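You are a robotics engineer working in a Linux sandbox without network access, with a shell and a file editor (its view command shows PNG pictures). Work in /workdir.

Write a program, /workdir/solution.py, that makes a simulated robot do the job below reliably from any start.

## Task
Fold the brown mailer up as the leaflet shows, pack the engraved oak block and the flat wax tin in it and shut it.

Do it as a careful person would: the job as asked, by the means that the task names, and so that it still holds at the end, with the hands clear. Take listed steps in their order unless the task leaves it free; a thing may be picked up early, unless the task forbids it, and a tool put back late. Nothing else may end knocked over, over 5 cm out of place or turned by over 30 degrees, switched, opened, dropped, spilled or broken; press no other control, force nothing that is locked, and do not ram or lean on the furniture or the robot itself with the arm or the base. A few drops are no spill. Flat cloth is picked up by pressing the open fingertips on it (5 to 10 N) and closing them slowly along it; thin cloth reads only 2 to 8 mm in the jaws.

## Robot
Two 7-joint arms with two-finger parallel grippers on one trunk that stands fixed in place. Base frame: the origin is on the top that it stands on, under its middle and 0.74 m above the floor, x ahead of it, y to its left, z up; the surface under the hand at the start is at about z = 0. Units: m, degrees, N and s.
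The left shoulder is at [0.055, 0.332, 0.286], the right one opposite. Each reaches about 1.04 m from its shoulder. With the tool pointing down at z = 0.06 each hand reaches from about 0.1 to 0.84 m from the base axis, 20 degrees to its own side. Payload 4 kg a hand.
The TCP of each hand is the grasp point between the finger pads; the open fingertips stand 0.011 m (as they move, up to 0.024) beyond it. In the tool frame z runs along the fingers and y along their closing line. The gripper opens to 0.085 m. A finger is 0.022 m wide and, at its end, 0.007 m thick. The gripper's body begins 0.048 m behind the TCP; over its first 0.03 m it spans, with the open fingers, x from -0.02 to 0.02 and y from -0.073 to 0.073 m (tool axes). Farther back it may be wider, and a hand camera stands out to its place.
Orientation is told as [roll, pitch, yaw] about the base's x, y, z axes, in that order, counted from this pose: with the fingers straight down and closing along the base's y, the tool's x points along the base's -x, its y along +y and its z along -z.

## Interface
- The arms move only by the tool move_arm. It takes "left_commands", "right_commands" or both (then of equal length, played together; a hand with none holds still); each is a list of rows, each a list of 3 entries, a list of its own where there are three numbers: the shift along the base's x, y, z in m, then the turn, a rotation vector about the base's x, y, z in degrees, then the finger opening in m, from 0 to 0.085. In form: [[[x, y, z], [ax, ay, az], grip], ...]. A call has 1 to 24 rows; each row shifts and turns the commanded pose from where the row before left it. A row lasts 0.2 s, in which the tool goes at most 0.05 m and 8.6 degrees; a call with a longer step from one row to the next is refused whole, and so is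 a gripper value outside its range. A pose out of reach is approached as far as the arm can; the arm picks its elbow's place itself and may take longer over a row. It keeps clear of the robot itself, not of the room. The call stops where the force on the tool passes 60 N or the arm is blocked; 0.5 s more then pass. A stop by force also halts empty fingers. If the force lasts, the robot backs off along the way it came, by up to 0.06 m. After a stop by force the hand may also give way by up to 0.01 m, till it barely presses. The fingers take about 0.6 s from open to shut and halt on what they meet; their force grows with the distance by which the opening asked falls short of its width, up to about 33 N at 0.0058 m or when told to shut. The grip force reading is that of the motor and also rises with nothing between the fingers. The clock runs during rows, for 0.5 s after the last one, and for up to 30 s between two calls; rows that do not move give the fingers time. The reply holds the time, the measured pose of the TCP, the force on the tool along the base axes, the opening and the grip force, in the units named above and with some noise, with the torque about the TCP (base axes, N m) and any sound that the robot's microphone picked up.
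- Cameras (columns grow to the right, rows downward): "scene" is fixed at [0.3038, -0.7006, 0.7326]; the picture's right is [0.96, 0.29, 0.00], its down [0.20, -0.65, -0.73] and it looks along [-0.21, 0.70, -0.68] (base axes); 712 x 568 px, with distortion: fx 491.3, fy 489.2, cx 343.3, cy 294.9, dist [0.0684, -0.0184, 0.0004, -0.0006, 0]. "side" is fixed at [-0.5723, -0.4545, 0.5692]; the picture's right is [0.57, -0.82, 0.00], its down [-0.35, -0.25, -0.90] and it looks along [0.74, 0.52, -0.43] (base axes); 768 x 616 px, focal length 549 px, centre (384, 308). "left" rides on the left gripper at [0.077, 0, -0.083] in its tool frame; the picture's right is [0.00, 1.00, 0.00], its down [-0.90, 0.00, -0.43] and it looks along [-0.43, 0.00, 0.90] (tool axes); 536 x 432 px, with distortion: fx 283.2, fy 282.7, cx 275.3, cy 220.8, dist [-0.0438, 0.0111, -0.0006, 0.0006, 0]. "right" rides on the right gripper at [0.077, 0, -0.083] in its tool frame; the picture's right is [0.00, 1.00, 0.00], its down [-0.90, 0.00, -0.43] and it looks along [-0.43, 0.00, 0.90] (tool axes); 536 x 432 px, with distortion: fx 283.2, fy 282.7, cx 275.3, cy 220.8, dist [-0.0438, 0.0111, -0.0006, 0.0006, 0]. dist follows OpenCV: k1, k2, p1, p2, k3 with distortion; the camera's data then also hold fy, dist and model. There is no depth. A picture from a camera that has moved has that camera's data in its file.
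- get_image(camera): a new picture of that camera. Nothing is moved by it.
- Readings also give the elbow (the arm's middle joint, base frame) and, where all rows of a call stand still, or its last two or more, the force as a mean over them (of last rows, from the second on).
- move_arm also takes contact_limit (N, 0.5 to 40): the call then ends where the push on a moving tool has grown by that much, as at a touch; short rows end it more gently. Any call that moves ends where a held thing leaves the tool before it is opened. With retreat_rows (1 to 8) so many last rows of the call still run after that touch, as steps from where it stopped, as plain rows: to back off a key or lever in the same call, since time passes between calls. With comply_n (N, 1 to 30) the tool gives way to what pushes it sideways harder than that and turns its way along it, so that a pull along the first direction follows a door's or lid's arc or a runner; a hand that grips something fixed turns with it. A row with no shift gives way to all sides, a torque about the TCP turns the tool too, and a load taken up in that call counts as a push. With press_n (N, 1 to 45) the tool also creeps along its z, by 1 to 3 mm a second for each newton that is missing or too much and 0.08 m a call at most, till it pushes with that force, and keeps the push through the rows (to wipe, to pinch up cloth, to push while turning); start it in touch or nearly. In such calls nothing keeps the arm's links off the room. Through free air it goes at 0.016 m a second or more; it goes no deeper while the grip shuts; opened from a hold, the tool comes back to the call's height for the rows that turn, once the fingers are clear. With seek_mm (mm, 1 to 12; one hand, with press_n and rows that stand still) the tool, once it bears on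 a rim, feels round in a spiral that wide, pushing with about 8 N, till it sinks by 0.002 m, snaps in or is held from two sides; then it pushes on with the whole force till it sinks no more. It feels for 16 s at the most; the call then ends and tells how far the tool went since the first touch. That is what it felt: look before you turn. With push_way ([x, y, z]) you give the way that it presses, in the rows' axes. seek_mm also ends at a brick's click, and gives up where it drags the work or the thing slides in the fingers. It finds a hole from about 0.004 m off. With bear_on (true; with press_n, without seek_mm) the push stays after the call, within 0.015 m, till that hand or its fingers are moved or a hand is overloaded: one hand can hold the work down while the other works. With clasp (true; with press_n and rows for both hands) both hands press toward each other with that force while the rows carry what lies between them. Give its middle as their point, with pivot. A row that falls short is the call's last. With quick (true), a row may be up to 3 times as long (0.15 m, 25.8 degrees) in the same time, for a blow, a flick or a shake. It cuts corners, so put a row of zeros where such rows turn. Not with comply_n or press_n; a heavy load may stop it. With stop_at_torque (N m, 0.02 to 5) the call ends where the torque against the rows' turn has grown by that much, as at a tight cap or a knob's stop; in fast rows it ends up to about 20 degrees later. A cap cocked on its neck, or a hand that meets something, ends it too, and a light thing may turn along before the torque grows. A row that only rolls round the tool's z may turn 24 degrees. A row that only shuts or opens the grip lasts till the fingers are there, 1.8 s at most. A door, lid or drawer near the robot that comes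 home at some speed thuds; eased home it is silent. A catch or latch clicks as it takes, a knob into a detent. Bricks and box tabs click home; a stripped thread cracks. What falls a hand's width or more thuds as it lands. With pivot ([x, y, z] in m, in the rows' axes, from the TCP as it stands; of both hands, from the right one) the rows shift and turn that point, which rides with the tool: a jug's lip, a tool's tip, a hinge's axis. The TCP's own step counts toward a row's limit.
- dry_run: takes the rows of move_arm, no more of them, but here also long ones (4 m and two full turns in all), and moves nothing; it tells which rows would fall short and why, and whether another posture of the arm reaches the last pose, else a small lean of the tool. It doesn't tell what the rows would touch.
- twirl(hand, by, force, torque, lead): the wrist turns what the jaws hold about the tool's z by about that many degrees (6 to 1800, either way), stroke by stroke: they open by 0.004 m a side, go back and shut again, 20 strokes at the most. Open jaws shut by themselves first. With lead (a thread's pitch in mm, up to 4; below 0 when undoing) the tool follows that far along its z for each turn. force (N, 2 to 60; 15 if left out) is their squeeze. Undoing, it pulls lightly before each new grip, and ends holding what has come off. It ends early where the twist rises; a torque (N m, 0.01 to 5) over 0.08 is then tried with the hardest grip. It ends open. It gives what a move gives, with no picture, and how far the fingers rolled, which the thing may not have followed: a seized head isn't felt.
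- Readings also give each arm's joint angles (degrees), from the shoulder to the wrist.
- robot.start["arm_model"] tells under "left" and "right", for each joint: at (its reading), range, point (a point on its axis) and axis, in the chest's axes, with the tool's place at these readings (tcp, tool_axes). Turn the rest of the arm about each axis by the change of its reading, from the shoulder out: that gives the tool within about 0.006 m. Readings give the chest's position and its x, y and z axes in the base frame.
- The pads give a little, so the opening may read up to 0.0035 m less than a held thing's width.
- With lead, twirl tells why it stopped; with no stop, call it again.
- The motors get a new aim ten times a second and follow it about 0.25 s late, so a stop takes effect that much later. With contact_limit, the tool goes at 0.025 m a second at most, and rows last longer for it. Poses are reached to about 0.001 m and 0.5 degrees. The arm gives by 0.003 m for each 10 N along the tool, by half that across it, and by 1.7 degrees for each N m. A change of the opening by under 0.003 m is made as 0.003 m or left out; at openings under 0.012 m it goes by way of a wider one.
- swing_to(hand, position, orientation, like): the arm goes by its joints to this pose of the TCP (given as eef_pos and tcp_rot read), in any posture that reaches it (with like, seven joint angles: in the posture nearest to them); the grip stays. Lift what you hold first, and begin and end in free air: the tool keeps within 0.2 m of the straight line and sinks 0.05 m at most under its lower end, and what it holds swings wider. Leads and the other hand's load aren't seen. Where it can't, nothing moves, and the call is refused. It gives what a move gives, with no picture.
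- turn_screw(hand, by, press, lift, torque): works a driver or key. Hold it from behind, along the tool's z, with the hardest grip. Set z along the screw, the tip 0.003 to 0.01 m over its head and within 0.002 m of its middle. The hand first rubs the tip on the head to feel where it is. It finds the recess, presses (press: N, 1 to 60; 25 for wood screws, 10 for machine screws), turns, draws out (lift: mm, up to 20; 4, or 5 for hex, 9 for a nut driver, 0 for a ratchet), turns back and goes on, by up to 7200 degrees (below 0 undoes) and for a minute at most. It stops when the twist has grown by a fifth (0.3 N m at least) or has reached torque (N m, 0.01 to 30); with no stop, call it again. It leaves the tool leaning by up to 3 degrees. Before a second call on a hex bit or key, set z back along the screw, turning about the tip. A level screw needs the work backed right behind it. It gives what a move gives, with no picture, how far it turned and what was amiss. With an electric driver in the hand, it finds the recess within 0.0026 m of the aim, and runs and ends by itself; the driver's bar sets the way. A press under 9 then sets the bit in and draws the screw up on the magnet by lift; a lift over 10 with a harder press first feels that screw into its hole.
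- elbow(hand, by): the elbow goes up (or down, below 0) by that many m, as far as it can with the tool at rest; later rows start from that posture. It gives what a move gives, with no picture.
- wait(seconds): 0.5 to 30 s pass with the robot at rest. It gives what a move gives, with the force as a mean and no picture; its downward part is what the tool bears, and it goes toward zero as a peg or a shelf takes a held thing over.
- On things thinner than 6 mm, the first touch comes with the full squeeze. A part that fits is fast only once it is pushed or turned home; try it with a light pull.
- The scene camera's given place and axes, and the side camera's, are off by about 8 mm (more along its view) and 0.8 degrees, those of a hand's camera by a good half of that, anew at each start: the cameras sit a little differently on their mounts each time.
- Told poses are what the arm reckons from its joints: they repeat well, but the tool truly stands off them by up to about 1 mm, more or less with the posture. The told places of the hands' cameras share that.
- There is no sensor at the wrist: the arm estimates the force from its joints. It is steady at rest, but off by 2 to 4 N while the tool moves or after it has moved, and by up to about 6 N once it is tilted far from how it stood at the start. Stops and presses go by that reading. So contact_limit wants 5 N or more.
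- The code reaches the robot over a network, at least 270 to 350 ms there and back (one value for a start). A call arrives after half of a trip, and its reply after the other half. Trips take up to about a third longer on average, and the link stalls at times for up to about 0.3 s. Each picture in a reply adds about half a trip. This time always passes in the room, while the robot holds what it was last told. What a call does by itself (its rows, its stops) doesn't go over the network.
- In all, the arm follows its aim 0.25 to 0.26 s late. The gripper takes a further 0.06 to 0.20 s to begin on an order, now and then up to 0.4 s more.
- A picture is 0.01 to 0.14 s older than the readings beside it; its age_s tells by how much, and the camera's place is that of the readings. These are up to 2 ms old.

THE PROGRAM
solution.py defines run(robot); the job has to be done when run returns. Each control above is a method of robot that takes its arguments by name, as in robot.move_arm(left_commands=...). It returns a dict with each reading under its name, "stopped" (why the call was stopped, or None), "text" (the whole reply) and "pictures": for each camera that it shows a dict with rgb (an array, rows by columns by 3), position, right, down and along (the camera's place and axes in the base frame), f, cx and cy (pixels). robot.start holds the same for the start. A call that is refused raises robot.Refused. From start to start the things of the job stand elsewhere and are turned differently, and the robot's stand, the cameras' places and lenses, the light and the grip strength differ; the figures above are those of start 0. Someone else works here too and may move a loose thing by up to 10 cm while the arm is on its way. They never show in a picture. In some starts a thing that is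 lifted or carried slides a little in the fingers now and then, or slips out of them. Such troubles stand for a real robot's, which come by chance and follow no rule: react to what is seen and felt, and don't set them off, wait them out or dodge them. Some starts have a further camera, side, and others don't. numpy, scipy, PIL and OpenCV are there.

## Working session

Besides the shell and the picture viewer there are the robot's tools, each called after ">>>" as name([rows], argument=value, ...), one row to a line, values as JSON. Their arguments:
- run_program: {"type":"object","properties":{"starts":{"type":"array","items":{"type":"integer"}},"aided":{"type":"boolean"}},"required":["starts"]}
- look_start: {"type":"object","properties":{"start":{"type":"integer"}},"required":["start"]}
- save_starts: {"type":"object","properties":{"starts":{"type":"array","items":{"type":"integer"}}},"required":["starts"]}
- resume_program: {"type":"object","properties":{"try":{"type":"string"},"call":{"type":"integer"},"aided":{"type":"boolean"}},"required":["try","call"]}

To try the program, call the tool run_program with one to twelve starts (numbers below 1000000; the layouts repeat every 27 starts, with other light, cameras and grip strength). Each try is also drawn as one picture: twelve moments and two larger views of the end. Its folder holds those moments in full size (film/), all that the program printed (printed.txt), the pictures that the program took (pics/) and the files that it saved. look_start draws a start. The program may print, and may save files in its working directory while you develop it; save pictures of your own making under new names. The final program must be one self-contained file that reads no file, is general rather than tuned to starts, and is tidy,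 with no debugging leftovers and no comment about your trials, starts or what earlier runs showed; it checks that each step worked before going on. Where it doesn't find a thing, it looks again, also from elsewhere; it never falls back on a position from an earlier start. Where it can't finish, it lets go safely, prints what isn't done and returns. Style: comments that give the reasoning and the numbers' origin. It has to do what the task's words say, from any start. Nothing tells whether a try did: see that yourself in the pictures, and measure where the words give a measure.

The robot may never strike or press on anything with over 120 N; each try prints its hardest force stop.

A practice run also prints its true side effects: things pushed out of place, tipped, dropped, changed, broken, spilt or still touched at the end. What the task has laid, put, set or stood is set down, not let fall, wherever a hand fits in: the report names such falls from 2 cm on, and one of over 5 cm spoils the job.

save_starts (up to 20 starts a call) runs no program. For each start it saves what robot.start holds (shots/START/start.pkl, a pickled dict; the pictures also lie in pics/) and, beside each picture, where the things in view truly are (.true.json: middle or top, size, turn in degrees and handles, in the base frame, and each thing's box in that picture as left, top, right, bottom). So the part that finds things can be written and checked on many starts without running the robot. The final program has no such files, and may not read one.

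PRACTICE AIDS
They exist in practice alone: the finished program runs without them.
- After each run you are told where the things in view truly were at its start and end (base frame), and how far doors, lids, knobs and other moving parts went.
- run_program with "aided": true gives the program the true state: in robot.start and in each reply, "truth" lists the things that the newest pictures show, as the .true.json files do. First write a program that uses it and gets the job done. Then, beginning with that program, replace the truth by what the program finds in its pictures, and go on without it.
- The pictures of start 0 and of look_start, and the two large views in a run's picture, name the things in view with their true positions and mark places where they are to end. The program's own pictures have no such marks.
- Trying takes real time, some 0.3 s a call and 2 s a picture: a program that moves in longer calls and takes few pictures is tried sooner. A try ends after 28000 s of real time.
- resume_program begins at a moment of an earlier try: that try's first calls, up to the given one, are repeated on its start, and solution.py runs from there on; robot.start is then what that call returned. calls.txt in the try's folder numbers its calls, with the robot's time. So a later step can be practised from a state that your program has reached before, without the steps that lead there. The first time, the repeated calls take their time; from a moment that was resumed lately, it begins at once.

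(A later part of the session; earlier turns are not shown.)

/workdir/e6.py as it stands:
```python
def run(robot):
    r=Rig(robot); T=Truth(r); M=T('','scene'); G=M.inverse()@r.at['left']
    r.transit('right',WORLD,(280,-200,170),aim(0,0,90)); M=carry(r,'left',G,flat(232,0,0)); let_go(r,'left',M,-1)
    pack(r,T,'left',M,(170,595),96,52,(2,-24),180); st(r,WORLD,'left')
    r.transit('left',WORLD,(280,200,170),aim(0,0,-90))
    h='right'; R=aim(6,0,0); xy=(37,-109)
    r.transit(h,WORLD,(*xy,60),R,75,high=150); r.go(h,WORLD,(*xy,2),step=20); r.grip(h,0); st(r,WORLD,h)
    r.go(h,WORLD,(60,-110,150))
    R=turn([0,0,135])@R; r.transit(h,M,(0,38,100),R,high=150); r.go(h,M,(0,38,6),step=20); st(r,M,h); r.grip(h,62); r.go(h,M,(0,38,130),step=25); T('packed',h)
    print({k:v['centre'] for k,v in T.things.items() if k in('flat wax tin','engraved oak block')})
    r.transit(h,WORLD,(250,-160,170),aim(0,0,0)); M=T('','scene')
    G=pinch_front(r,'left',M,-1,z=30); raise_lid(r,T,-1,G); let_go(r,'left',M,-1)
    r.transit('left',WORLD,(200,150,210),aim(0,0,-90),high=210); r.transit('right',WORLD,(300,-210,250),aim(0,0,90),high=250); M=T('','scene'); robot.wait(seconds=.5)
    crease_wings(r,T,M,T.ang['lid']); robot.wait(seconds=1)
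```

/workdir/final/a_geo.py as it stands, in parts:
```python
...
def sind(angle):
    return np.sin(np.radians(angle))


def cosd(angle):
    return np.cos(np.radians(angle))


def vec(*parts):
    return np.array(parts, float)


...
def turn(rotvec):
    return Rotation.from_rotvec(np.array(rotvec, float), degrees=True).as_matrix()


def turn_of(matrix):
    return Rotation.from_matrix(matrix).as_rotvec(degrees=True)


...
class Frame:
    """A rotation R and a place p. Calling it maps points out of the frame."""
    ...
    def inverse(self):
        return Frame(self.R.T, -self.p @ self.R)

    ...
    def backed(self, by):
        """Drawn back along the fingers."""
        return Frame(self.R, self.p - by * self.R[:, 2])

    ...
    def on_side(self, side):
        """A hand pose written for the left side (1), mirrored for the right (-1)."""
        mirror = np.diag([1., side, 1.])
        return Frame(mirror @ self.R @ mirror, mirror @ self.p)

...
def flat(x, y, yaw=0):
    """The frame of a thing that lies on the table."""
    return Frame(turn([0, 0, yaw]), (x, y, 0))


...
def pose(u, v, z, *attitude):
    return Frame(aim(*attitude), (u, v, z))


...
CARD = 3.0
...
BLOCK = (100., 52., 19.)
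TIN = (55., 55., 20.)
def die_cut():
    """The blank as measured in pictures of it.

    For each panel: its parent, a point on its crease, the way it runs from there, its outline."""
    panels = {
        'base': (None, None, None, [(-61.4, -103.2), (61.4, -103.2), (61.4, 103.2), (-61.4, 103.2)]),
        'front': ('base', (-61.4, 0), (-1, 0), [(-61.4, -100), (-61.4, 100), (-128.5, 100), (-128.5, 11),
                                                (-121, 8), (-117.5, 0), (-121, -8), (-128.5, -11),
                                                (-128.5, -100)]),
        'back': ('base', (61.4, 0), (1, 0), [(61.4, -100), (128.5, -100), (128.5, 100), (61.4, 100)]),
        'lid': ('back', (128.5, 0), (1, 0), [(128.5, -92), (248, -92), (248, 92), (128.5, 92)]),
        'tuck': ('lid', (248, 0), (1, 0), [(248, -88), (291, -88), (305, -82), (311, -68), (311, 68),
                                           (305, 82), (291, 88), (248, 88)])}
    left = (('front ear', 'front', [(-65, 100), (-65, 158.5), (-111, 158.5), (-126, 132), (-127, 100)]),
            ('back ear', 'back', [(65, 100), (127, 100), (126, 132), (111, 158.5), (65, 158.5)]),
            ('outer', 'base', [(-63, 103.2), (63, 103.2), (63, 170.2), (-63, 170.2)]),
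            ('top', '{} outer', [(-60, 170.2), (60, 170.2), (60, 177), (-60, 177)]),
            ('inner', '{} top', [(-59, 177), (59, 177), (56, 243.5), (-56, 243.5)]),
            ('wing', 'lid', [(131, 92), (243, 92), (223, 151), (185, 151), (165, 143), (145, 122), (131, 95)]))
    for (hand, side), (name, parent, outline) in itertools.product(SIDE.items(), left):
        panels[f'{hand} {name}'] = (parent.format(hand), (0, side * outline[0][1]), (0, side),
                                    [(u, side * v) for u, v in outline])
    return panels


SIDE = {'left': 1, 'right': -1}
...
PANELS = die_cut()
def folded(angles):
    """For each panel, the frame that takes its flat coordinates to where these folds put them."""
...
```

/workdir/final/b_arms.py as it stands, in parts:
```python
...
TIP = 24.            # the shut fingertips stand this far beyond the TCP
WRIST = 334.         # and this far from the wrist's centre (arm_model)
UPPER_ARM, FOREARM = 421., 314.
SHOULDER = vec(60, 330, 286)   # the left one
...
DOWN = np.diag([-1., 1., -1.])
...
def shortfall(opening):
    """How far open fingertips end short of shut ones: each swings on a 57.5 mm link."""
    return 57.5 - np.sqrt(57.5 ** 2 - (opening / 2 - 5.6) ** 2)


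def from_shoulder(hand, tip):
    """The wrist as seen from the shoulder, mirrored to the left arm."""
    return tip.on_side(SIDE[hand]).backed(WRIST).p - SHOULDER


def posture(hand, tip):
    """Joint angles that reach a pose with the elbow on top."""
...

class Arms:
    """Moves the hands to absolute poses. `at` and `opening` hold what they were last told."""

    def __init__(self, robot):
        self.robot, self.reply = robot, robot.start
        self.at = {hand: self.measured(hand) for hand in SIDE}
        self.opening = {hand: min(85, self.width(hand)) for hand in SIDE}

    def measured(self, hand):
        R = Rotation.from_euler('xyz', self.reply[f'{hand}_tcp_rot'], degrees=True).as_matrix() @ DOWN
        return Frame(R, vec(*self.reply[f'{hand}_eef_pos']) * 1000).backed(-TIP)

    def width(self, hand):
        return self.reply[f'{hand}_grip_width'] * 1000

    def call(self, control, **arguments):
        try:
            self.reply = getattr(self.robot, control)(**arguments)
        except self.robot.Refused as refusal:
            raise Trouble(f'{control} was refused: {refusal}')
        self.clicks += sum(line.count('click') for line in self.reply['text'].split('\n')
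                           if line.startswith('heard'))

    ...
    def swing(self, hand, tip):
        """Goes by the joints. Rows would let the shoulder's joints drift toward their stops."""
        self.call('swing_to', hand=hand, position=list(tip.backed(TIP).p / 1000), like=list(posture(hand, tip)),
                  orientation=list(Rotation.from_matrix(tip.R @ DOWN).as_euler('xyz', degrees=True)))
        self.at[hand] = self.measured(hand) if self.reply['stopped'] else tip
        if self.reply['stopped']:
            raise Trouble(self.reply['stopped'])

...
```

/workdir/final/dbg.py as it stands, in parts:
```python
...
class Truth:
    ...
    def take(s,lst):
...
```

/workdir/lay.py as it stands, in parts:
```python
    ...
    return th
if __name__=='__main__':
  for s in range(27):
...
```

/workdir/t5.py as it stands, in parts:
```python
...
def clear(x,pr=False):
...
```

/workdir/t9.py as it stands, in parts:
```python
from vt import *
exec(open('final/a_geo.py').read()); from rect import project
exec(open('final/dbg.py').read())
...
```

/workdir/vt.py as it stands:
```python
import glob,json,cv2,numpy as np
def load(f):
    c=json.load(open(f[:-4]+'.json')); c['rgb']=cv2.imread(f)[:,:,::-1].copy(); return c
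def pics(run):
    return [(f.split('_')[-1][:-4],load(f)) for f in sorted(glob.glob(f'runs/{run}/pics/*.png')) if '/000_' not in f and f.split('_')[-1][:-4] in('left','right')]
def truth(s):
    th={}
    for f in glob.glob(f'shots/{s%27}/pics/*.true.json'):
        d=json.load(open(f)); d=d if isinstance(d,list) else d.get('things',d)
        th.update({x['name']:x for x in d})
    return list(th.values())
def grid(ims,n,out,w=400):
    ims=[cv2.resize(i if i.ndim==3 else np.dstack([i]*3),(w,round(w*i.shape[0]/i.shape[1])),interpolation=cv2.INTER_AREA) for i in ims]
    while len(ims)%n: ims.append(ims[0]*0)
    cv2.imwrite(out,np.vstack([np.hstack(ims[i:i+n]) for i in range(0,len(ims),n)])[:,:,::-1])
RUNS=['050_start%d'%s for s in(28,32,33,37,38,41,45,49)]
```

```bash
cd /workdir; python3 - <<'E'
s=open('final/b_arms.py').read()
s=s.replace('''class Arms:
''','''def beads(start, end, radius):
    """A rod as a row of balls (x, y, z, radius)."""
    count = 2 + int(np.linalg.norm(np.subtract(end, start)) / (0.8 * radius))
    return np.c_[np.linspace(start, end, count), np.full(count, radius)]


# The camera mast with its foot and bracket, and the columns under the two shoulders.
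TRUNK = np.vstack([[(0, 0, 12, 56)], beads((0, 0, 110), (-110, 0, 735), 22),
                   beads((-90, 10, 102), (52, 10, 102), 21), beads((-90, -10, 102), (52, -10, 102), 21),
                   beads((60, 330, 15), (60, 330, 290), 49), beads((60, -330, 15), (60, -330, 290), 49)])
# Behind the fingers: palm, camera, its bracket and the wrist, in the tip's frame.
PALM = np.vstack([[(0, 20, -112, 31), (0, -20, -112, 31), (55, 0, -123, 26), (78, 0, -123, 26), (-35, 0, -130, 25),
                   (57, 22, -177, 28), (57, -22, -177, 28)], beads((0, 0, -175), (0, 0, -WRIST), 47)])


def hand_balls(tip, opening):
    half, short = opening / 2, shortfall(opening)
    finger = np.array([(0, half + 4, -short - 11, 11), (0, half + 7, -short - 30, 12),
                       (0, half + 10, -short - 50, 16), (0, 0.7 * half + 27, -short - 70, 16),
                       (0, 0.3 * half + 46, -92, 16)])
    balls = np.vstack([finger, finger * (1, -1, 1, 1), PALM])
    return np.c_[tip(balls[:, :3]), balls[:, 3]]


def gap(balls, others):
    """The least distance between two sets of balls."""
    apart = np.linalg.norm(balls[:, None, :3] - others[:, :3], axis=2)
    return (apart - balls[:, 3:] - others[:, 3]).min()


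class Arms:
''')
s=s.replace('''    def call(self''','''    def balls(self, hand):
        """The arm and the hand where they are now."""
        tip, elbow = self.at[hand], vec(*self.reply[f'{hand}_elbow']) * 1000
        return np.vstack([hand_balls(tip, self.opening[hand]), beads(tip.backed(WRIST).p, elbow, 46),
                          beads(elbow, SHOULDER * (1, SIDE[hand], 1), 50)])

    def call(self''')
open('final/b_arms.py','w').write(s)
E
cat > final/c_eyes.py <<'E'
# ---------------------------------------------------------------- shapes as the cameras see them

class Slab:
    """An upright prism: its faces, and points along its edges."""

    def __init__(self, outline, height):
        low = np.c_[np.array(outline, float), np.zeros(len(outline))]
        high = low + (0, 0, height)
        after = np.roll(np.arange(len(low)), -1)
        self.corners = np.vstack([low, high])
        self.faces = [np.arange(len(low)), np.arange(len(low)) + len(low)]
        self.faces += [np.array([i, j, j + len(low), i + len(low)]) for i, j in enumerate(after)]
        self.points = np.vstack([np.linspace(a, b, 1 + int(np.linalg.norm(b - a) / 6), endpoint=False)
                                 for ring in (low, high) for a, b in zip(ring, ring[after])])


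CARD_SLABS = {name: Slab(panel[3], CARD) for name, panel in PANELS.items()}
ITEM_SLABS = {'block': Slab([(a * BLOCK[0] / 2, b * BLOCK[1] / 2) for a, b in ((1, 1), (-1, 1), (-1, -1), (1, -1))],
                            BLOCK[2]),
              'tin': Slab([TIN[0] / 2 * vec(cosd(a), sind(a)) for a in range(0, 360, 15)], TIN[2])}


def mailer_shape(place, angles):
    return [(CARD_SLABS[name], place @ frame) for name, frame in folded(angles).items()]


def item_shape(name, place):
    return [(ITEM_SLABS[name], place)]


def edge_points(shape):
    return np.vstack([frame(slab.points) for slab, frame in shape])


def paint(shape, size, to_pixels):
    """The silhouette of a shape, as a mask of that size."""
    mask = np.zeros(size, np.uint8)
    for slab, frame in shape:
        corners = np.round(to_pixels(frame(slab.corners)) * 16).astype(np.int32)
        for face in slab.faces:
            cv2.fillPoly(mask, [corners[face]], 1, shift=4)
    return mask


def grown(mask, by):
    return cv2.distanceTransform((mask == 0).astype(np.uint8), cv2.DIST_L2, 5) <= by


# A plan of the table as far as the arms reach: rows along x, columns along y.
CELL, PLAN_CORNER, PLAN_SIZE = 4.0, vec(-260, -860), (230, 430)


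def to_plan(points):
    """(column, row) of the cells under these points."""
    return ((np.asarray(points)[..., :2] - PLAN_CORNER) / CELL)[..., ::-1]


def sample(image, pixels):
    return ndimage.map_coordinates(image, pixels.T[::-1], order=1, mode='nearest')


def footprint(shape):
    return paint(shape, PLAN_SIZE, to_plan) > 0


class View:
    """A hand camera's picture without its distortion, and what in it the robot hides."""

    def __init__(self, hand, picture, mount, balls):
        self.hand = hand
        self.told = Frame(np.array([picture[axis] for axis in ('right', 'down', 'along')]).T,
                          vec(*picture['position']) * 1000)
        self.camera = self.told @ mount
        self.lens = np.array([[picture['f'], 0, picture['cx']],
                              [0, picture.get('fy', picture['f']), picture['cy']], [0, 0, 1]])
        rgb = cv2.undistort(np.float32(picture['rgb']), self.lens, vec(*picture.get('dist', [0] * 5)))
        # Ratios of the colours do not change with light and shade.
        red, green, blue = np.log(cv2.GaussianBlur(rgb, (0, 0), 0.9) + 6).transpose(2, 0, 1)
        self.warmth, self.greenness = red - blue, green - (red + blue) / 2
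        hidden = np.uint8(rgb.max(axis=2) < 12)
        hidden[[0, -1]] = hidden[:, [0, -1]] = 1
        for *centre, radius in balls:
            seen = self.camera.inverse()(centre)
            if seen[2] > 1.5 * radius:
                reach = self.lens[0, 0] * (radius + 4) * np.linalg.norm(seen) / seen[2] ** 2
                cv2.circle(hidden, np.int32(self.pixels(np.array([centre]))[0]), int(reach), 1, -1)
        self.clear = ~grown(hidden, 3)

    def pixels(self, points, camera=None):
        seen = (camera or self.camera).inverse()(points) @ self.lens.T
        return seen[:, :2] / np.maximum(seen[:, 2:], 20)

    def on_plan(self, image, height=0):
        """The image laid onto the plan, as if all in it were at that height."""
        cells = np.array([[0, CELL, PLAN_CORNER[0]], [CELL, 0, PLAN_CORNER[1]], [0, 0, height]])
        cells[:, 2] -= self.camera.p
        return cv2.warpPerspective(np.float32(image), self.lens @ self.camera.R.T @ cells, PLAN_SIZE[::-1],
                                   flags=cv2.INTER_LINEAR | cv2.WARP_INVERSE_MAP)

    def sort_colours(self, table):
        """Card and oak are 0.47 warmer than the grey table; floor and paper less than 0.2."""
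        warmth, greenness = self.warmth - table[0], self.greenness - table[1]
        tint = np.hypot(*(cv2.GaussianBlur(part, (0, 0), 1.5) for part in (warmth, greenness)))
        self.masks = {'brown': (warmth > 0.27) & (greenness < 0.2), 'bare': tint < 0.065,
                      'green': ndimage.binary_fill_holes((greenness > 0.16) & (warmth < 0.3))}
        self.outside = {}
        for colour in ('brown', 'green'):
            mask = np.uint8(self.masks[colour])
            self.outside[colour] = (cv2.distanceTransform(1 - mask, cv2.DIST_L2, 5)
                                    - cv2.distanceTransform(mask, cv2.DIST_L2, 5) + mask - 0.5)

    def silhouette(self, shape):
        return paint(shape, self.clear.shape, self.pixels)

    def rim(self, shape):
        """Which of the shape's edge points lie on its silhouette, in plain view."""
        pixels = self.pixels(edge_points(shape))
        depth = cv2.distanceTransform(self.silhouette(shape), cv2.DIST_L2, 5)
        return (sample(depth, pixels) < 1.6) & (sample(np.float32(self.clear), pixels) > 0.99)


def fit(views, colour, shape_of, start, slack, cameras_of=None):
    """The numbers with which shape_of(numbers) has the outline that the views show in that colour.

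    `slack` is how far each number may be off. The weight of far misses falls from pass to pass, so
    that neighbours of the same colour and things in the way count little in the end."""
    cameras_of = cameras_of or (lambda numbers: [view.camera for view in views])
    numbers = start = np.array(start, float)
    for tolerance in (12, 5, 2, 1):
        for view, camera in zip(views, cameras_of(numbers)):
            view.camera = camera
        rims = [view.rim(shape_of(numbers)) for view in views]

        def misses(trial):
            points = edge_points(shape_of(trial))
            off = np.concatenate([sample(view.outside[colour], view.pixels(points[rim], camera))
                                  for view, rim, camera in zip(views, rims, cameras_of(trial))])
            return np.r_[tolerance * np.arctan(off / tolerance), 2 * (trial - start) / slack]

        def slopes(trial):
            return np.array([misses(trial + nudge) - misses(trial - nudge)
                             for nudge in np.diag(slack) / 40]).T * 20 / slack

        numbers = optimize.least_squares(misses, numbers, slopes, x_scale=slack, max_nfev=8).x
    return numbers


def misfit(views, colour, shape, near):
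    """The share of pixels in the masks `near` where the shape and the pictures disagree."""
    wrong = seen = 0
    for view, region in zip(views, near):
        painted = view.silhouette(shape) > 0
        wrong += ((painted != view.masks[colour]) & (painted | region) & view.clear).sum()
        seen += (region & view.clear).sum()
    return wrong / max(seen, 1)


def shares(views, height=0):
    """For each colour, a plan of the share of the views that show it; 0 where none sees the cell."""
    seen = np.maximum(0.5, sum(view.on_plan(view.clear, height) for view in views))
    return {colour: sum(view.on_plan(view.clear & view.masks[colour], height) for view in views) / seen
            for colour in views[0].masks}


def search(inside, around, shape_at, yaws):
    """The place where a shape covers most of one plan and is ringed by most of another, and its score."""
    half = int(np.linalg.norm(edge_points(shape_at(Frame())), axis=1).max() / CELL) + 8
    inside, around = (cv2.copyMakeBorder(np.float32(plan), *[half] * 4, cv2.BORDER_CONSTANT) for plan in (inside, around))
    best = (None, -np.inf)
    for yaw in yaws:
        body = paint(shape_at(flat(0, 0, yaw)), (2 * half + 1,) * 2, lambda points: points[:, 1::-1] / CELL + half)
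        ring = grown(body, 7) & ~grown(body, 2)
        score = sum(cv2.matchTemplate(plan, np.float32(part / part.sum()), cv2.TM_CCORR)
                    for plan, part in ((inside, body), (around, ring)))
        cell = np.unravel_index(score.argmax(), score.shape)
        if score[cell] > best[1]:
            best = flat(*(PLAN_CORNER + CELL * vec(*cell)), yaw), score[cell]
    return best


def numbers_of(place):
    return [*place.p[:2], place.yaw]


class Eyes:
    """Finds the things in the hand cameras' pictures."""

    def __init__(self, arms):
        self.arms = arms
        self.mount = {hand: Frame() for hand in SIDE}   # how each camera sits off its told place
        self.table = {}                                 # the table's colour in each camera

    def view(self, hand):
        picture = self.arms.robot.get_image(camera=hand)['pictures'][hand]
        view = View(hand, picture, self.mount[hand], np.vstack([TRUNK] + [self.arms.balls(h) for h in SIDE]))
        if hand not in self.table:
            # Before the shoulders lie the blank and the table, which is the bluer of the two.
            near = footprint([(Slab([(60, -400), (270, -400), (270, 400), (60, 400)], 0), Frame())])
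            near &= view.on_plan(view.clear) > 0.99
            warmth, greenness = (view.on_plan(part)[near] for part in (view.warmth, view.greenness))
            grey = warmth < np.percentile(warmth, 5) + 0.15
            self.table[hand] = np.median(warmth[grey]), np.median(greenness[grey])
        view.sort_colours(self.table[hand])
        return view

    def find_blank(self, views):
        """Finds the flat blank anywhere. Seen from several sides, it also shows how the cameras sit."""
        plan = shares(views)
        place, score = search(plan['brown'] - plan['bare'], -plan['brown'],
                              lambda at: mailer_shape(at, {}), range(0, 360, 4))
        self.score=score
        if score < 0.5:
            return None

        def mounts(numbers):
            return {hand: Frame(turn(part[3:]), part[:3]) for hand, part in zip(SIDE, numbers[3:].reshape(2, 6))}

        # The mounts are said to be off by about 4.5 mm and 0.45 degrees.
        slack = vec(20, 20, 5, *[4.5, 4.5, 4.5, 0.45, 0.45, 0.45] * 2)
        numbers = fit(views, 'brown', lambda n: mailer_shape(flat(*n[:3]), {}), numbers_of(place) + [0] * 12, slack,
                      lambda n: [view.told @ mounts(n)[view.hand] for view in views])
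        self.mount = mounts(numbers)
        return flat(*numbers[:3])

    def find_item(self, name, views, mailer):
        """Where the block or the tin lies on the bare table, or None."""
        colour, yaws = ('brown', range(0, 180, 6)) if name == 'block' else ('green', [0])
        plan = shares(views, height=14)
        for view in views:
            view.saved = view.clear
            if name == 'block':
                view.clear = view.clear & ~grown(view.silhouette(mailer), 3)
        plan = shares(views, height=14)
        place, score = search(plan[colour], plan['bare'] - plan[colour], lambda at: item_shape(name, at), yaws)
        self.score=score
        place = flat(*fit(views, colour, lambda n: item_shape(name, flat(*n)), numbers_of(place), vec(20, 20, 20)))
        for view in views: view.clear=view.saved
        return place


E
cat > t10.py <<'E'
from vt import *
import time,sys
for f in('a_geo','b_arms','c_eyes','dbg'): exec(open(f'final/{f}.py').read())
class Fake:
    Refused=KeyError
    def __init__(s): s.start={}; s.set({h:pose(300,150,400,0,0,0).on_side(k) for h,k in SIDE.items()})
    def set(s,at):
        for h,T in at.items():
            q=posture(h,T); W=from_shoulder(h,T); e=SHOULDER+UPPER_ARM*vec(sind(q[1])*cosd(-q[0]),sind(q[1])*sind(-q[0]),cosd(q[1]))
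            s.start.update({h+'_tcp_rot':Rotation.from_matrix(T.R@DOWN).as_euler('xyz',degrees=True),h+'_eef_pos':T.backed(TIP).p/1000,h+'_grip_width':.085,h+'_elbow':e*(1,SIDE[h],1)/1000})
    def get_image(s,camera): return {'pictures':{camera:s.pic}}
POSES=(pose(270,520,400,0,0,0),pose(300,150,400,0,0,0),pose(230,190,300,0,0,-75),pose(220,170,300,0,0,90))
def survey(r):
    P=pics(r); rb=Fake(); E=Eyes(None); V=[]
    for i in(2,3,0,1,4,5,6,7):
        h,c=P[i]; rb.set({hh:POSES[i//2].on_side(k) for hh,k in SIDE.items()}); E.arms=Arms(rb); rb.pic=c; V.append(E.view(h)); V[-1].rgb=cv2.undistort(c['rgb'],V[-1].lens,np.array(c['dist'],float))
    return E,V
if __name__=='__main__':
  ims=[];maps=[]
  for r in RUNS:
    s=int(r.split('start')[1]); T=Truth(None); M=T.take(truth(s)); E,V=survey(r); t=time.time()
    N=E.find_blank(V); print(s,fm(M),fm(N),round(float(E.score),2),[np.r_[m.p,turn_of(m.R)*10] for m in E.mount.values()],round(time.time()-t,1))
    sh=mailer_shape(N,{})
    for n,k in(('block','engraved oak block'),('tin','flat wax tin')):
        B=E.find_item(n,V,sh); x=T.things.get(k); print('   ',n,fm(B),round(float(E.score),2),x and (x['centre'],x['yaw']))
    P=shares(V); maps.append(np.uint8(np.clip(np.dstack([P['brown'],P['green'],P['bare']]),0,1)*255)[::-1,::-1])
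    if s==33:
      for v in V:
        im=v.rgb.copy(); im[~v.clear]//=2; im[~v.clear,2]+=80
        for x,y in v.pixels(edge_points(sh)[v.rim(sh)]): cv2.circle(im,(int(round(x)),int(round(y))),1,(255,0,0),-1)
        ims.append(im)
  grid(ims,4,'v/a.png'); grid(maps,4,'v/b.png',430)
E
python3 t10.py
```

```text
28 (136.4,45.9,3.0) (138.2,46.8,2.4) 0.9 [array([-0.3,  2.6,  7.9, -0.7, -2.5,  1.2]), array([ 7.3,  1.2, -9.3, -0.8, -1.5,  6.9])] 1.7
    block (356.4,368.9,113.4) 1.9 ([0.353, 0.367, 0.01], -67.0)
    tin (256.0,-182.1,1.0) 1.82 ([0.255, -0.182, 0.01], -105.0)
32 (173.4,-80.4,178.0) (172.5,-81.1,178.3) 0.86 [array([ 0.9, -1.9, -1.3, -0.8,  1.2,  1.5]), array([-3.6, -0.5,  1.9, -4.1,  1.2,  2. ])] 2.3
    block (208.7,-436.0,121.5) 1.87 ([0.209, -0.435, 0.01], -59.0)
    tin (83.5,155.6,3.3) 1.81 ([0.084, 0.156, 0.01], 90.0)
33 (115.9,157.1,0.0) (117.2,156.6,0.1) 0.89 [array([-3.5, -2.4, -1.3, -0.1,  3. ,  0.1]), array([-5.2, -1.7,  4.9, -3.5,  2.3, -0.6])] 1.7
    block (274.0,565.5,93.3) 1.93 ([0.272, 0.565, 0.01], -87.0)
    tin (156.9,-213.9,-2.9) 1.9 ([0.156, -0.213, 0.01], -157.0)
37 (204.5,-94.0,153.0) (203.1,-95.7,153.2) 0.82 [array([ 0.9, -3.4,  1.5,  1.8, -5.1, -2.5]), array([-5.9,  1.2, -7.4, -3.4,  5.7, -3.2])] 1.6
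    block (192.4,-451.9,170.1) 1.85 ([0.194, -0.449, 0.01], -10.0)
    tin (148.4,203.4,-0.7) 1.91 ([0.151, 0.205, 0.01], -43.0)
38 (144.7,-118.9,-15.0) (143.4,-120.2,-15.3) 0.89 [array([ 3.6, -0.8,  0.8, -1.3, -3.5,  3. ]), array([  1.2,   3.4, -10.7,  -1.2,  -4. ,   3.7])] 1.9
    block (334.9,78.9,127.1) 1.91 ([0.335, 0.081, 0.01], 127.0)
    tin (55.9,-546.4,-3.4) 1.89 ([0.059, -0.544, 0.01], 21.0)
41 (142.3,146.2,163.0) (141.5,143.8,162.7) 0.84 [array([ 5.6,  2.6, -2.9,  1.3,  5.9, -4.7]), array([ 0.5, -4.7, -0.3, -1.8,  3.3, -0.9])] 1.8
    block (200.6,-124.8,110.0) 1.92 ([0.201, -0.122, 0.01], 110.0)
    tin (50.3,608.8,2.2) 1.92 ([0.051, 0.61, 0.01], -121.0)
45 (213.2,86.2,-8.0) (210.0,87.5,-7.5) 0.93 [array([-0.3, -2.4,  1.8, -1. ,  0.1, -6.2]), array([ 0.5,  3.2,  3.2, -2.4,  1.8,  0.7])] 1.9
    block (354.9,301.9,37.3) 1.76 ([0.358, 0.3, 0.01], 38.0)
    tin (77.7,-212.8,-14.1) 1.87 ([0.078, -0.214, 0.01], -113.0)
49 (141.0,120.2,-174.0) (139.5,121.1,-173.9) 0.84 [array([ 4.2,  4.1,  4.4,  2.7,  4.4, -3.2]), array([ 2.4, -3.8,  0.8, -0. ,  1.3, -0.7])] 1.6
    block (13.2,-143.6,26.9) 1.92 ([0.015, -0.143, 0.01], 27.0)
    tin (285.5,480.9,-7.5) 1.88 ([0.287, 0.48, 0.01], 11.0)
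```

View /workdir/v/a.png

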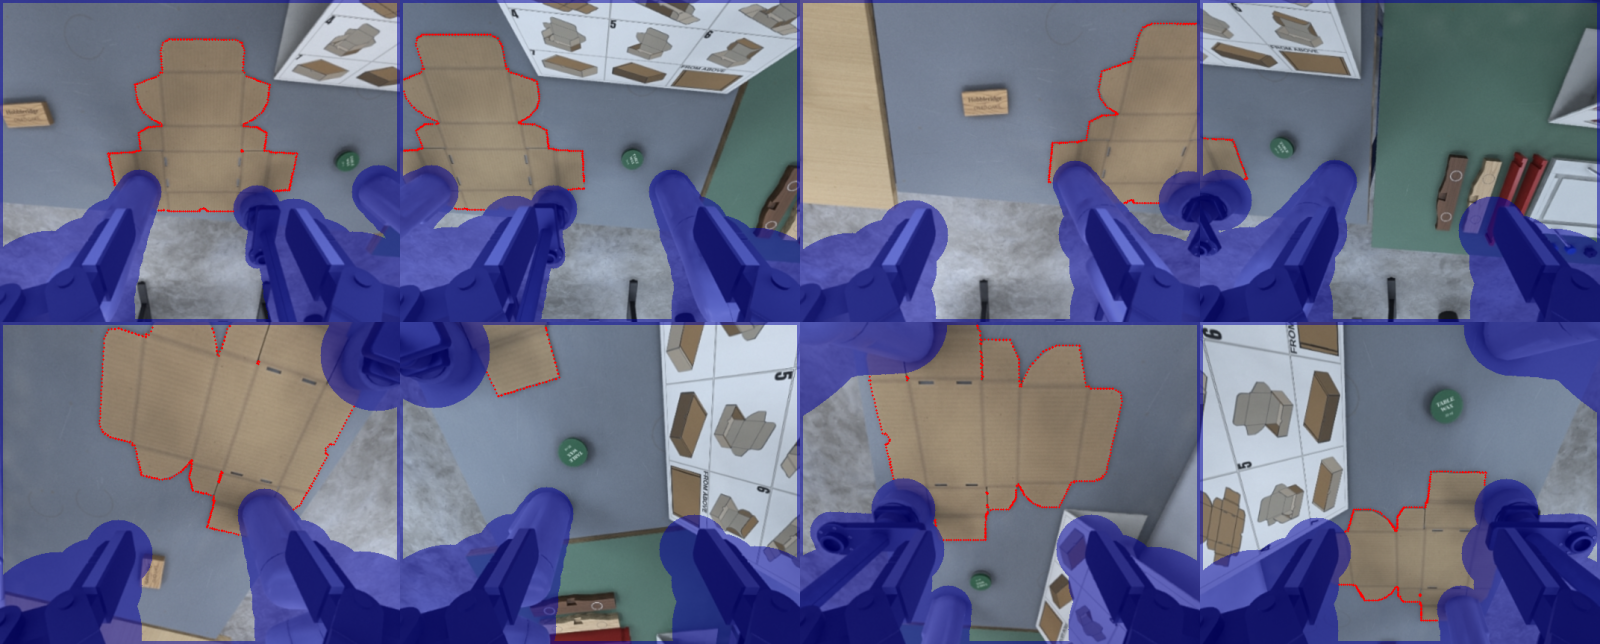

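View /workdir/v/b.png

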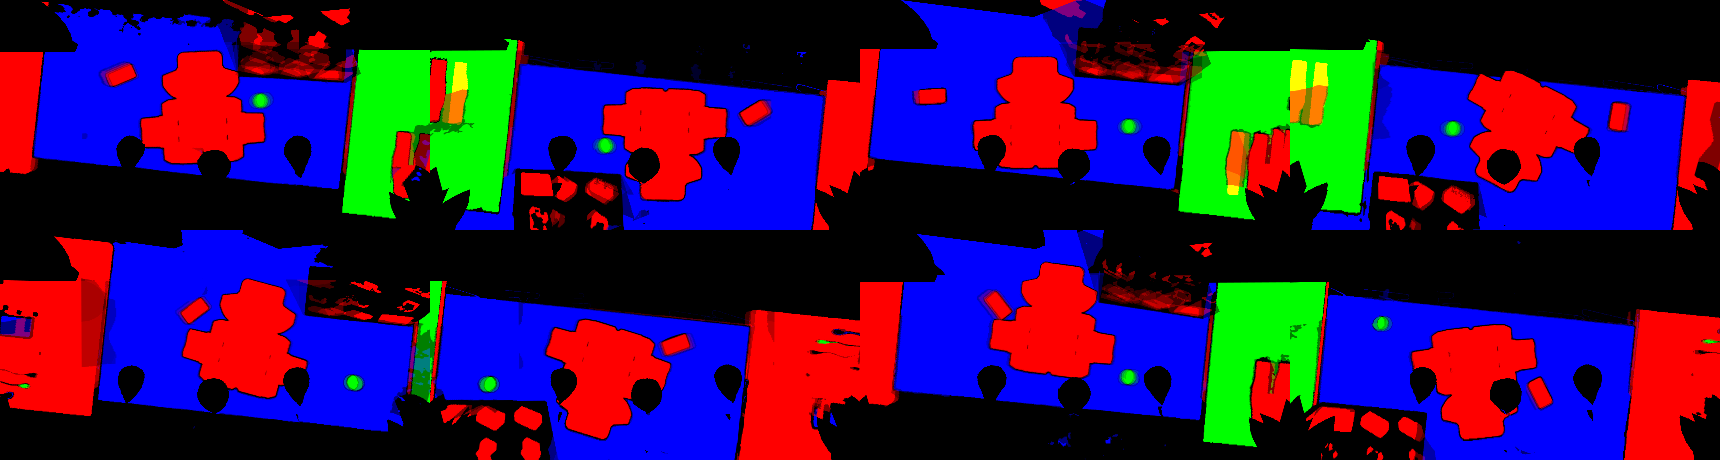

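```bash
cd /workdir; cat > t11.py <<'E'
from t10 import *
import t10
acc=np.zeros((700*2,600*2));cnt=acc.copy()
for r in RUNS:
    s=int(r.split('start')[1]); T=Truth(None); M=T.take(truth(s)); E,V=survey(r); N=E.find_blank(V)
    def mounts(n): return {hand: Frame(turn(p[3:]), p[:3]) for hand, p in zip(SIDE, n[3:].reshape(2, 6))}
    sh=mailer_shape(N,{}); P=edge_points(sh); out=[]
    for v in V:
        k=v.rim(sh); d=sample(v.outside['brown'],v.pixels(P[k])); out.append(f'{k.sum()}:{np.median(d):.2f}/{np.median(abs(d-np.median(d))):.2f}' if k.sum() else '-')
        U,W=np.meshgrid(np.arange(-150,350,.5),np.arange(-275,275,.5),indexing='ij'); Q=N(np.c_[U.ravel(),W.ravel(),np.full(U.size,1.5)])
        px=v.pixels(Q); c=sample(np.float32(v.clear),px)>.99; b=sample(np.float32(v.masks['brown']),px)
        acc[:1000,:1100]+=(b*c).reshape(U.shape); cnt[:1000,:1100]+=c.reshape(U.shape)
    print(s,N.p[:2]-M.p[:2],' '.join(out))
m=(acc/np.maximum(cnt,1))[:1000,:1100]; np.save('v/mean.npy',m)
im=np.uint8(np.dstack([m]*3)*200)
for n,p in PANELS.items(): cv2.polylines(im,[np.int32((np.array(p[3])+(150,275))[:,::-1]*2*16)],True,(0,0,255),1,cv2.LINE_AA,4)
cv2.imwrite('v/a.png',im)
h=(m+m[:,::-1])/2
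c=max(cv2.findContours(np.uint8(h>.5),cv2.RETR_EXTERNAL,cv2.CHAIN_APPROX_NONE)[0],key=len)
p=cv2.approxPolyDP(c,1.6,True)[:,0][:,::-1]/2-(150,274.75); print([tuple(map(float,x.round(1))) for x in p if x[1]>-1])
E
python3 t11.py
```

```text
28 [1.7 0.8] 493:0.12/0.49 483:0.31/0.37 221:0.61/0.76 161:0.91/0.64 261:0.29/0.52 255:0.24/0.43 468:-0.06/0.57 430:0.07/0.45
32 [-0.9 -0.7] 397:0.30/0.36 479:0.23/0.35 125:0.46/0.36 181:0.59/0.42 208:0.47/0.68 304:0.21/0.59 410:0.31/0.50 484:-0.15/0.52
33 [ 1.4 -0.4] 492:0.01/0.36 368:0.27/0.33 231:0.38/0.39 43:0.16/0.48 339:-0.06/0.49 71:0.01/0.69 413:-0.00/0.44 302:0.23/0.44
37 [-1.4 -1.7] 510:0.20/0.49 530:0.12/0.39 185:0.85/0.29 242:0.55/0.36 255:0.12/0.69 286:0.02/0.65 418:0.15/0.47 498:-0.14/0.45
38 [-1.2 -1.2] 386:0.39/0.40 574:0.12/0.35 79:0.39/0.36 236:0.54/0.43 122:0.54/0.80 342:0.02/0.54 299:0.35/0.38 524:0.00/0.47
41 [-0.8 -2.4] 420:0.13/0.34 257:0.48/0.44 250:0.20/0.41 48:-0.11/0.44 372:-0.17/0.51 82:0.46/0.60 347:-0.22/0.57 301:0.27/0.36
45 [-3.2  1.2] 542:0.08/0.46 475:0.30/0.51 267:0.77/0.74 95:0.19/0.36 304:0.01/0.61 223:0.27/1.29 554:-0.10/0.77 471:0.32/0.65
49 [-1.5  0.9] 391:0.21/0.30 331:0.09/0.41 138:0.41/0.51 87:0.50/0.41 282:0.04/0.48 128:-0.01/0.53 411:-0.14/0.44 315:0.05/0.35
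[(311.0, 64.2), (309.5, 72.8), (305.5, 79.8), (300.0, 84.2), (291.5, 87.2), (253.5, 87.8), (243.5, 94.2), (240.0, 100.2), (224.0, 145.8), (220.5, 149.8), (185.0, 150.2), (177.5, 147.2), (155.0, 131.2), (141.0, 116.2), (133.5, 102.2), (131.5, 100.2), (129.5, 100.8), (127.5, 103.2), (124.5, 132.8), (115.0, 151.2), (110.5, 156.8), (107.0, 157.8), (73.0, 157.8), (65.5, 156.8), (64.5, 157.8), (62.5, 169.2), (58.5, 177.2), (56.0, 238.2), (52.5, 242.2), (41.5, 244.8), (24.0, 244.8), (14.0, 242.2), (-18.5, 242.8), (-23.5, 244.8), (-41.0, 244.8), (-54.5, 240.8), (-56.5, 230.8), (-58.5, 175.8), (-62.5, 167.8), (-64.0, 157.8), (-65.5, 156.2), (-76.5, 157.8), (-110.0, 156.8), (-117.0, 146.8), (-125.0, 129.2), (-126.0, 108.2), (-128.5, 97.8), (-128.5, 15.2), (-127.5, 12.2), (-120.0, 5.8), (-118.5, 2.8)]
```

View /workdir/v/a.png

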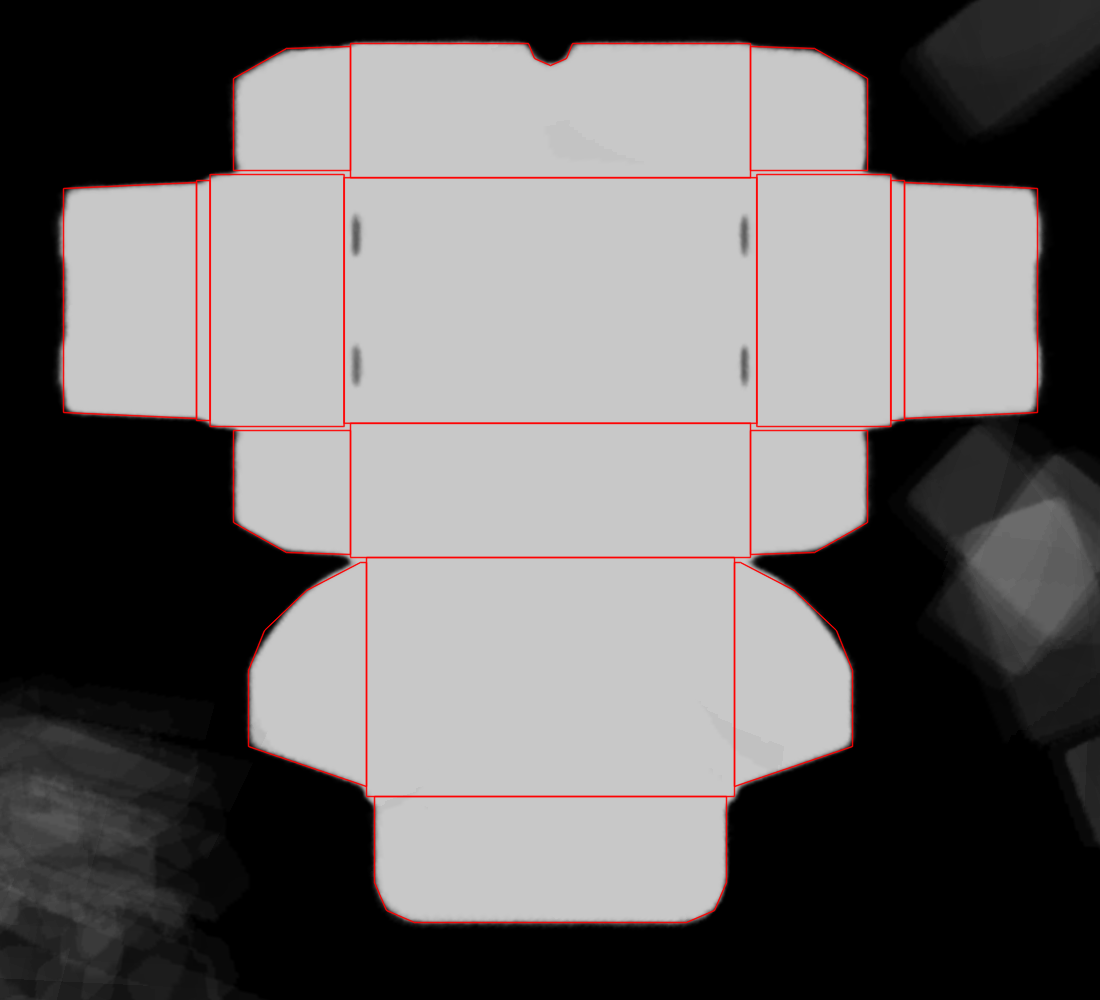

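```bash
cd /workdir; python3 - <<'E'
s=open('final/a_geo.py').read()
s=s.replace("""[(131, 92), (243, 92), (223, 151), (185, 151), (165, 143), (145, 122), (131, 95)]))""","""[(131, 92), (243, 92), (223, 151), (185, 151), (171, 144), (155, 132), (141, 116),
                             (131, 96)]))""")
open('final/a_geo.py','w').write(s)
E
cat > t12.py <<'E'
import t10
from t10 import *
src=open('final/c_eyes.py').read()
D=[]
for r in RUNS:
    s=int(r.split('start')[1]); T=Truth(None); M=T.take(truth(s)); D.append((s,M,T,*survey(r)))
for w,nf,tol in((2,8,'12, 5, 2, 1'),(2,20,'12, 5, 2, 2, 1, 1'),(8,8,'12, 5, 2, 1'),(20,8,'12, 5, 2, 1'),(8,8,'12, 5, 3, 3')):
    g=t10.__dict__; exec(src[src.index('def fit('):src.index('def misfit')].replace('2 * (trial',f'{w} * (trial').replace('max_nfev=8',f'max_nfev={nf}').replace('12, 5, 2, 1',tol),g)
    er=[]
    for s,M,T,E,V in D:
        N=E.find_blank(V); er.append(N.p[:2]-M.p[:2])
    print(w,nf,tol,np.array(er).ravel(),np.sqrt((np.array(er)**2).sum(1).mean()))
E
python3 t12.py
```

```text
2 8 12, 5, 2, 1 [ 1.7  0.8 -0.8 -0.7  1.3 -0.4 -1.3 -1.6 -1.3 -1.2 -0.8 -2.5 -3.1  1.2 -1.5  0.9] 2.100283412935351
2 20 12, 5, 2, 2, 1, 1 [ 1.7  0.7 -0.8 -0.8  1.3 -0.5 -1.3 -1.6 -1.2 -1.2 -0.8 -2.5 -3.   1.4 -1.5  0.9] 2.0878930272638887
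8 8 12, 5, 2, 1 [ 1.7  0.5 -0.8 -0.7  1.4 -0.2 -1.4 -1.5 -1.2 -1.6 -0.8 -2.  -3.2  1.1 -1.5  1.2] 2.0709623536412503
20 8 12, 5, 2, 1 [ 2.2  0.1 -0.8 -0.7  1.4 -0.4 -1.8 -2.2 -0.5 -3.  -1.2 -0.4 -3.   0.9 -1.6  2.2] 2.340018666878039
8 8 12, 5, 3, 3 [ 1.6  0.6 -0.8 -0.9  1.4 -0.2 -1.3 -1.5 -1.3 -1.5 -0.9 -2.  -3.   1.5 -1.5  1. ] 2.0587720661460835
```

```bash
cd /workdir; ls runs | tr '\n' ' ' | cut -c1-900; for r in 021 022 023 024 025; do echo "== $r"; grep TRUE runs/${r}_start0/printed.txt | cut -c1-170 | tail -12; done; sed -n '/^def run/,$p' runs/025_start0/solution.py
```

```text
003_start0 004_start18 005_start18 006_start18 007_start18 008_start18 009_start18 010_start18 011_start18 012_start18 013_start22 014_start22 015_start0 016_start0 017_start0 017_start18 017_start26 017_start27 018_start0 019_start0 020_start0 021_start0 022_start0 023_start0 024_start0 025_start0 026_start0 027_start0 028_start0 029_start0 030_start0 031_start0 032_start0 033_start0 034_start0 035_start0 036_start0 037_start0 038_start0 039_start0 040_start0 041_start0 042_start0 043_start0 044_start0 045_start0 046_start0 047_start0 048_start3 048_start4 048_start7 048_start8 049_start4 050_start28 050_start32 050_start33 050_start37 050_start38 050_start41 050_start45 050_start49 
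== 021
TRUE 10 (array([160., 135.]), 24, 'z', 0.002, 'tilt', 0) back=1 front=76 lid=2
TRUE 50 (array([147.2, 131.8]), 23, 'z', 0.002, 'tilt', 0) back=2 front=75 lid=10 tuck=7
TRUE free (array([147.2, 131.8]), 23, 'z', 0.002, 'tilt', 0) front=75
TRUE 30 (array([147.6, 132. ]), 23, 'z', 0.002, 'tilt', 0) front=75
TRUE 60 (array([147.8, 132. ]), 23, 'z', 0.002, 'tilt', 0) front=75
TRUE 97 (array([147.8, 132. ]), 23, 'z', 0.002, 'tilt', 0) front=75
TRUE free (array([147.8, 132. ]), 23, 'z', 0.002, 'tilt', 0) front=75
== 022
TRUE 20 (array([160. , 135.2]), 24, 'z', 0.002, 'tilt', 0) front=76
TRUE 30 (array([160. , 135.2]), 24, 'z', 0.002, 'tilt', 0) front=76
TRUE 47 (array([160. , 135.2]), 24, 'z', 0.002, 'tilt', 0) front=76
TRUE 75 (array([160. , 135.2]), 24, 'z', 0.002, 'tilt', 0) front=76
TRUE 102 (array([160. , 135.2]), 24, 'z', 0.002, 'tilt', 0) front=76
TRUE held (array([160. , 135.2]), 24, 'z', 0.002, 'tilt', 0) front=76
TRUE free (array([160. , 135.2]), 24, 'z', 0.002, 'tilt', 0) front=76
== 023
TRUE 0 (array([160. , 135.2]), 24, 'z', 0.002, 'tilt', 0) front=76
TRUE 10 (array([160. , 135.2]), 24, 'z', 0.002, 'tilt', 0) back=5 front=76 lid=6 tuck=1
TRUE 28 (array([160. , 135.2]), 24, 'z', 0.002, 'tilt', 0) back=7 front=76 lid=26 tuck=7
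TRUE free (array([160. , 135.2]), 24, 'z', 0.002, 'tilt', 0) front=76 lid=8
TRUE 30 (array([160. , 135.2]), 24, 'z', 0.002, 'tilt', 0) back=10 front=76 lid=25 tuck=4
TRUE 60 (array([160. , 135.6]), 24, 'z', 0.002, 'tilt', 0) back=27 front=76 lid=42 tuck=4
TRUE 80 (array([160. , 135.8]), 24, 'z', 0.002, 'tilt', 0) back=43 front=76 lid=50 tuck=4
TRUE 100 (array([160. , 135.8]), 24, 'z', 0.002, 'tilt', 0) back=65 front=76 lid=52 tuck=4
TRUE held (array([160. , 135.8]), 24, 'z', 0.002, 'tilt', 0) back=65 front=76 lid=52 tuck=4
TRUE free (array([160. , 135.8]), 24, 'z', 0.002, 'tilt', 0) back=31 front=76 lid=26 tuck=1
== 024
TRUE in (array([160. , 135.8]), 24, 'z', 0.002, 'tilt', 0) back=31 front=76 lid=26 tuck=1
TRUE in (array([160., 136.]), 24, 'z', 0.002, 'tilt', 0) back=44 front=76 lid=32 tuck=1
TRUE 85 (array([160., 136.]), 24, 'z', 0.002, 'tilt', 0) back=83 front=76 lid=26 tuck=1
TRUE 135 (array([159.4, 135.8]), 24, 'z', 0.002, 'tilt', 0) back=129 front=76 lid=-34 tuck=-1
TRUE free (array([159.4, 135.8]), 24, 'z', 0.002, 'tilt', 0) back=68 front=76 lid=-8 tuck=-1
== 025
TRUE 145 (array([156. , 134.8]), 24, 'z', 0.002, 'tilt', 0) back=136 bearL=-4 bearR=-4 front=76 lid=-49 tuck=-1
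TRUE 155 (array([154.6, 134.6]), 24, 'z', 0.002, 'tilt', 0) back=144 bearL=-20 bearR=-20 front=76 lid=-61 tuck=-1
TRUE 165 (array([154.6, 134.6]), 24, 'z', 0.002, 'tilt', 0) back=148 bearL=-32 bearR=-32 front=76 lid=-67 tuck=-1
TRUE 172 (array([154.6, 134.6]), 24, 'z', 0.002, 'tilt', 0) back=159 bearL=-70 bearR=-70 front=76 lid=-80 tuck=-1
TRUE held (array([154.4, 134.4]), 24, 'z', 0.002, 'tilt', 0) back=160 bearL=-74 bearR=-74 front=76 lid=-81 tuck=-1
TRUE free (array([154.4, 134.6]), 24, 'z', 0.002, 'tilt', 0) back=88 bearL=-41 bearR=-41 front=76 lid=-42 tuck=-1
TRUE free (array([154.4, 134.6]), 24, 'z', 0.002, 'tilt', 0) back=88 bearL=-41 bearR=-41 front=76 lid=-42 tuck=-1
def run(robot):
    r=Rig(robot); T=Truth(r); M=flat(159.4,135.8,24); h='left'
    R=aim(35,0,0); r.at[h]=M@Frame(R,behind({'back':135},'back',(61.4+52,0),R))
    for a in (145,155,165,172):
        r.go(h,M,behind({'back':a},'back',(61.4+52,0),R),R,step=4); st(r,M,h); st(r,M,'right'); T(str(a),'scene')
        if T.ang['back']>152: break
    robot.wait(seconds=5); T('held','scene')
    K=[(behind({'back':a},'back',(61.4+52,0),R),) for a in range(150,70,-10)]
    r.path(h,M,K+[((120,0,45),),((170,0,45),)],step=15); robot.wait(seconds=1); T('free','scene'); T('free',h)
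```

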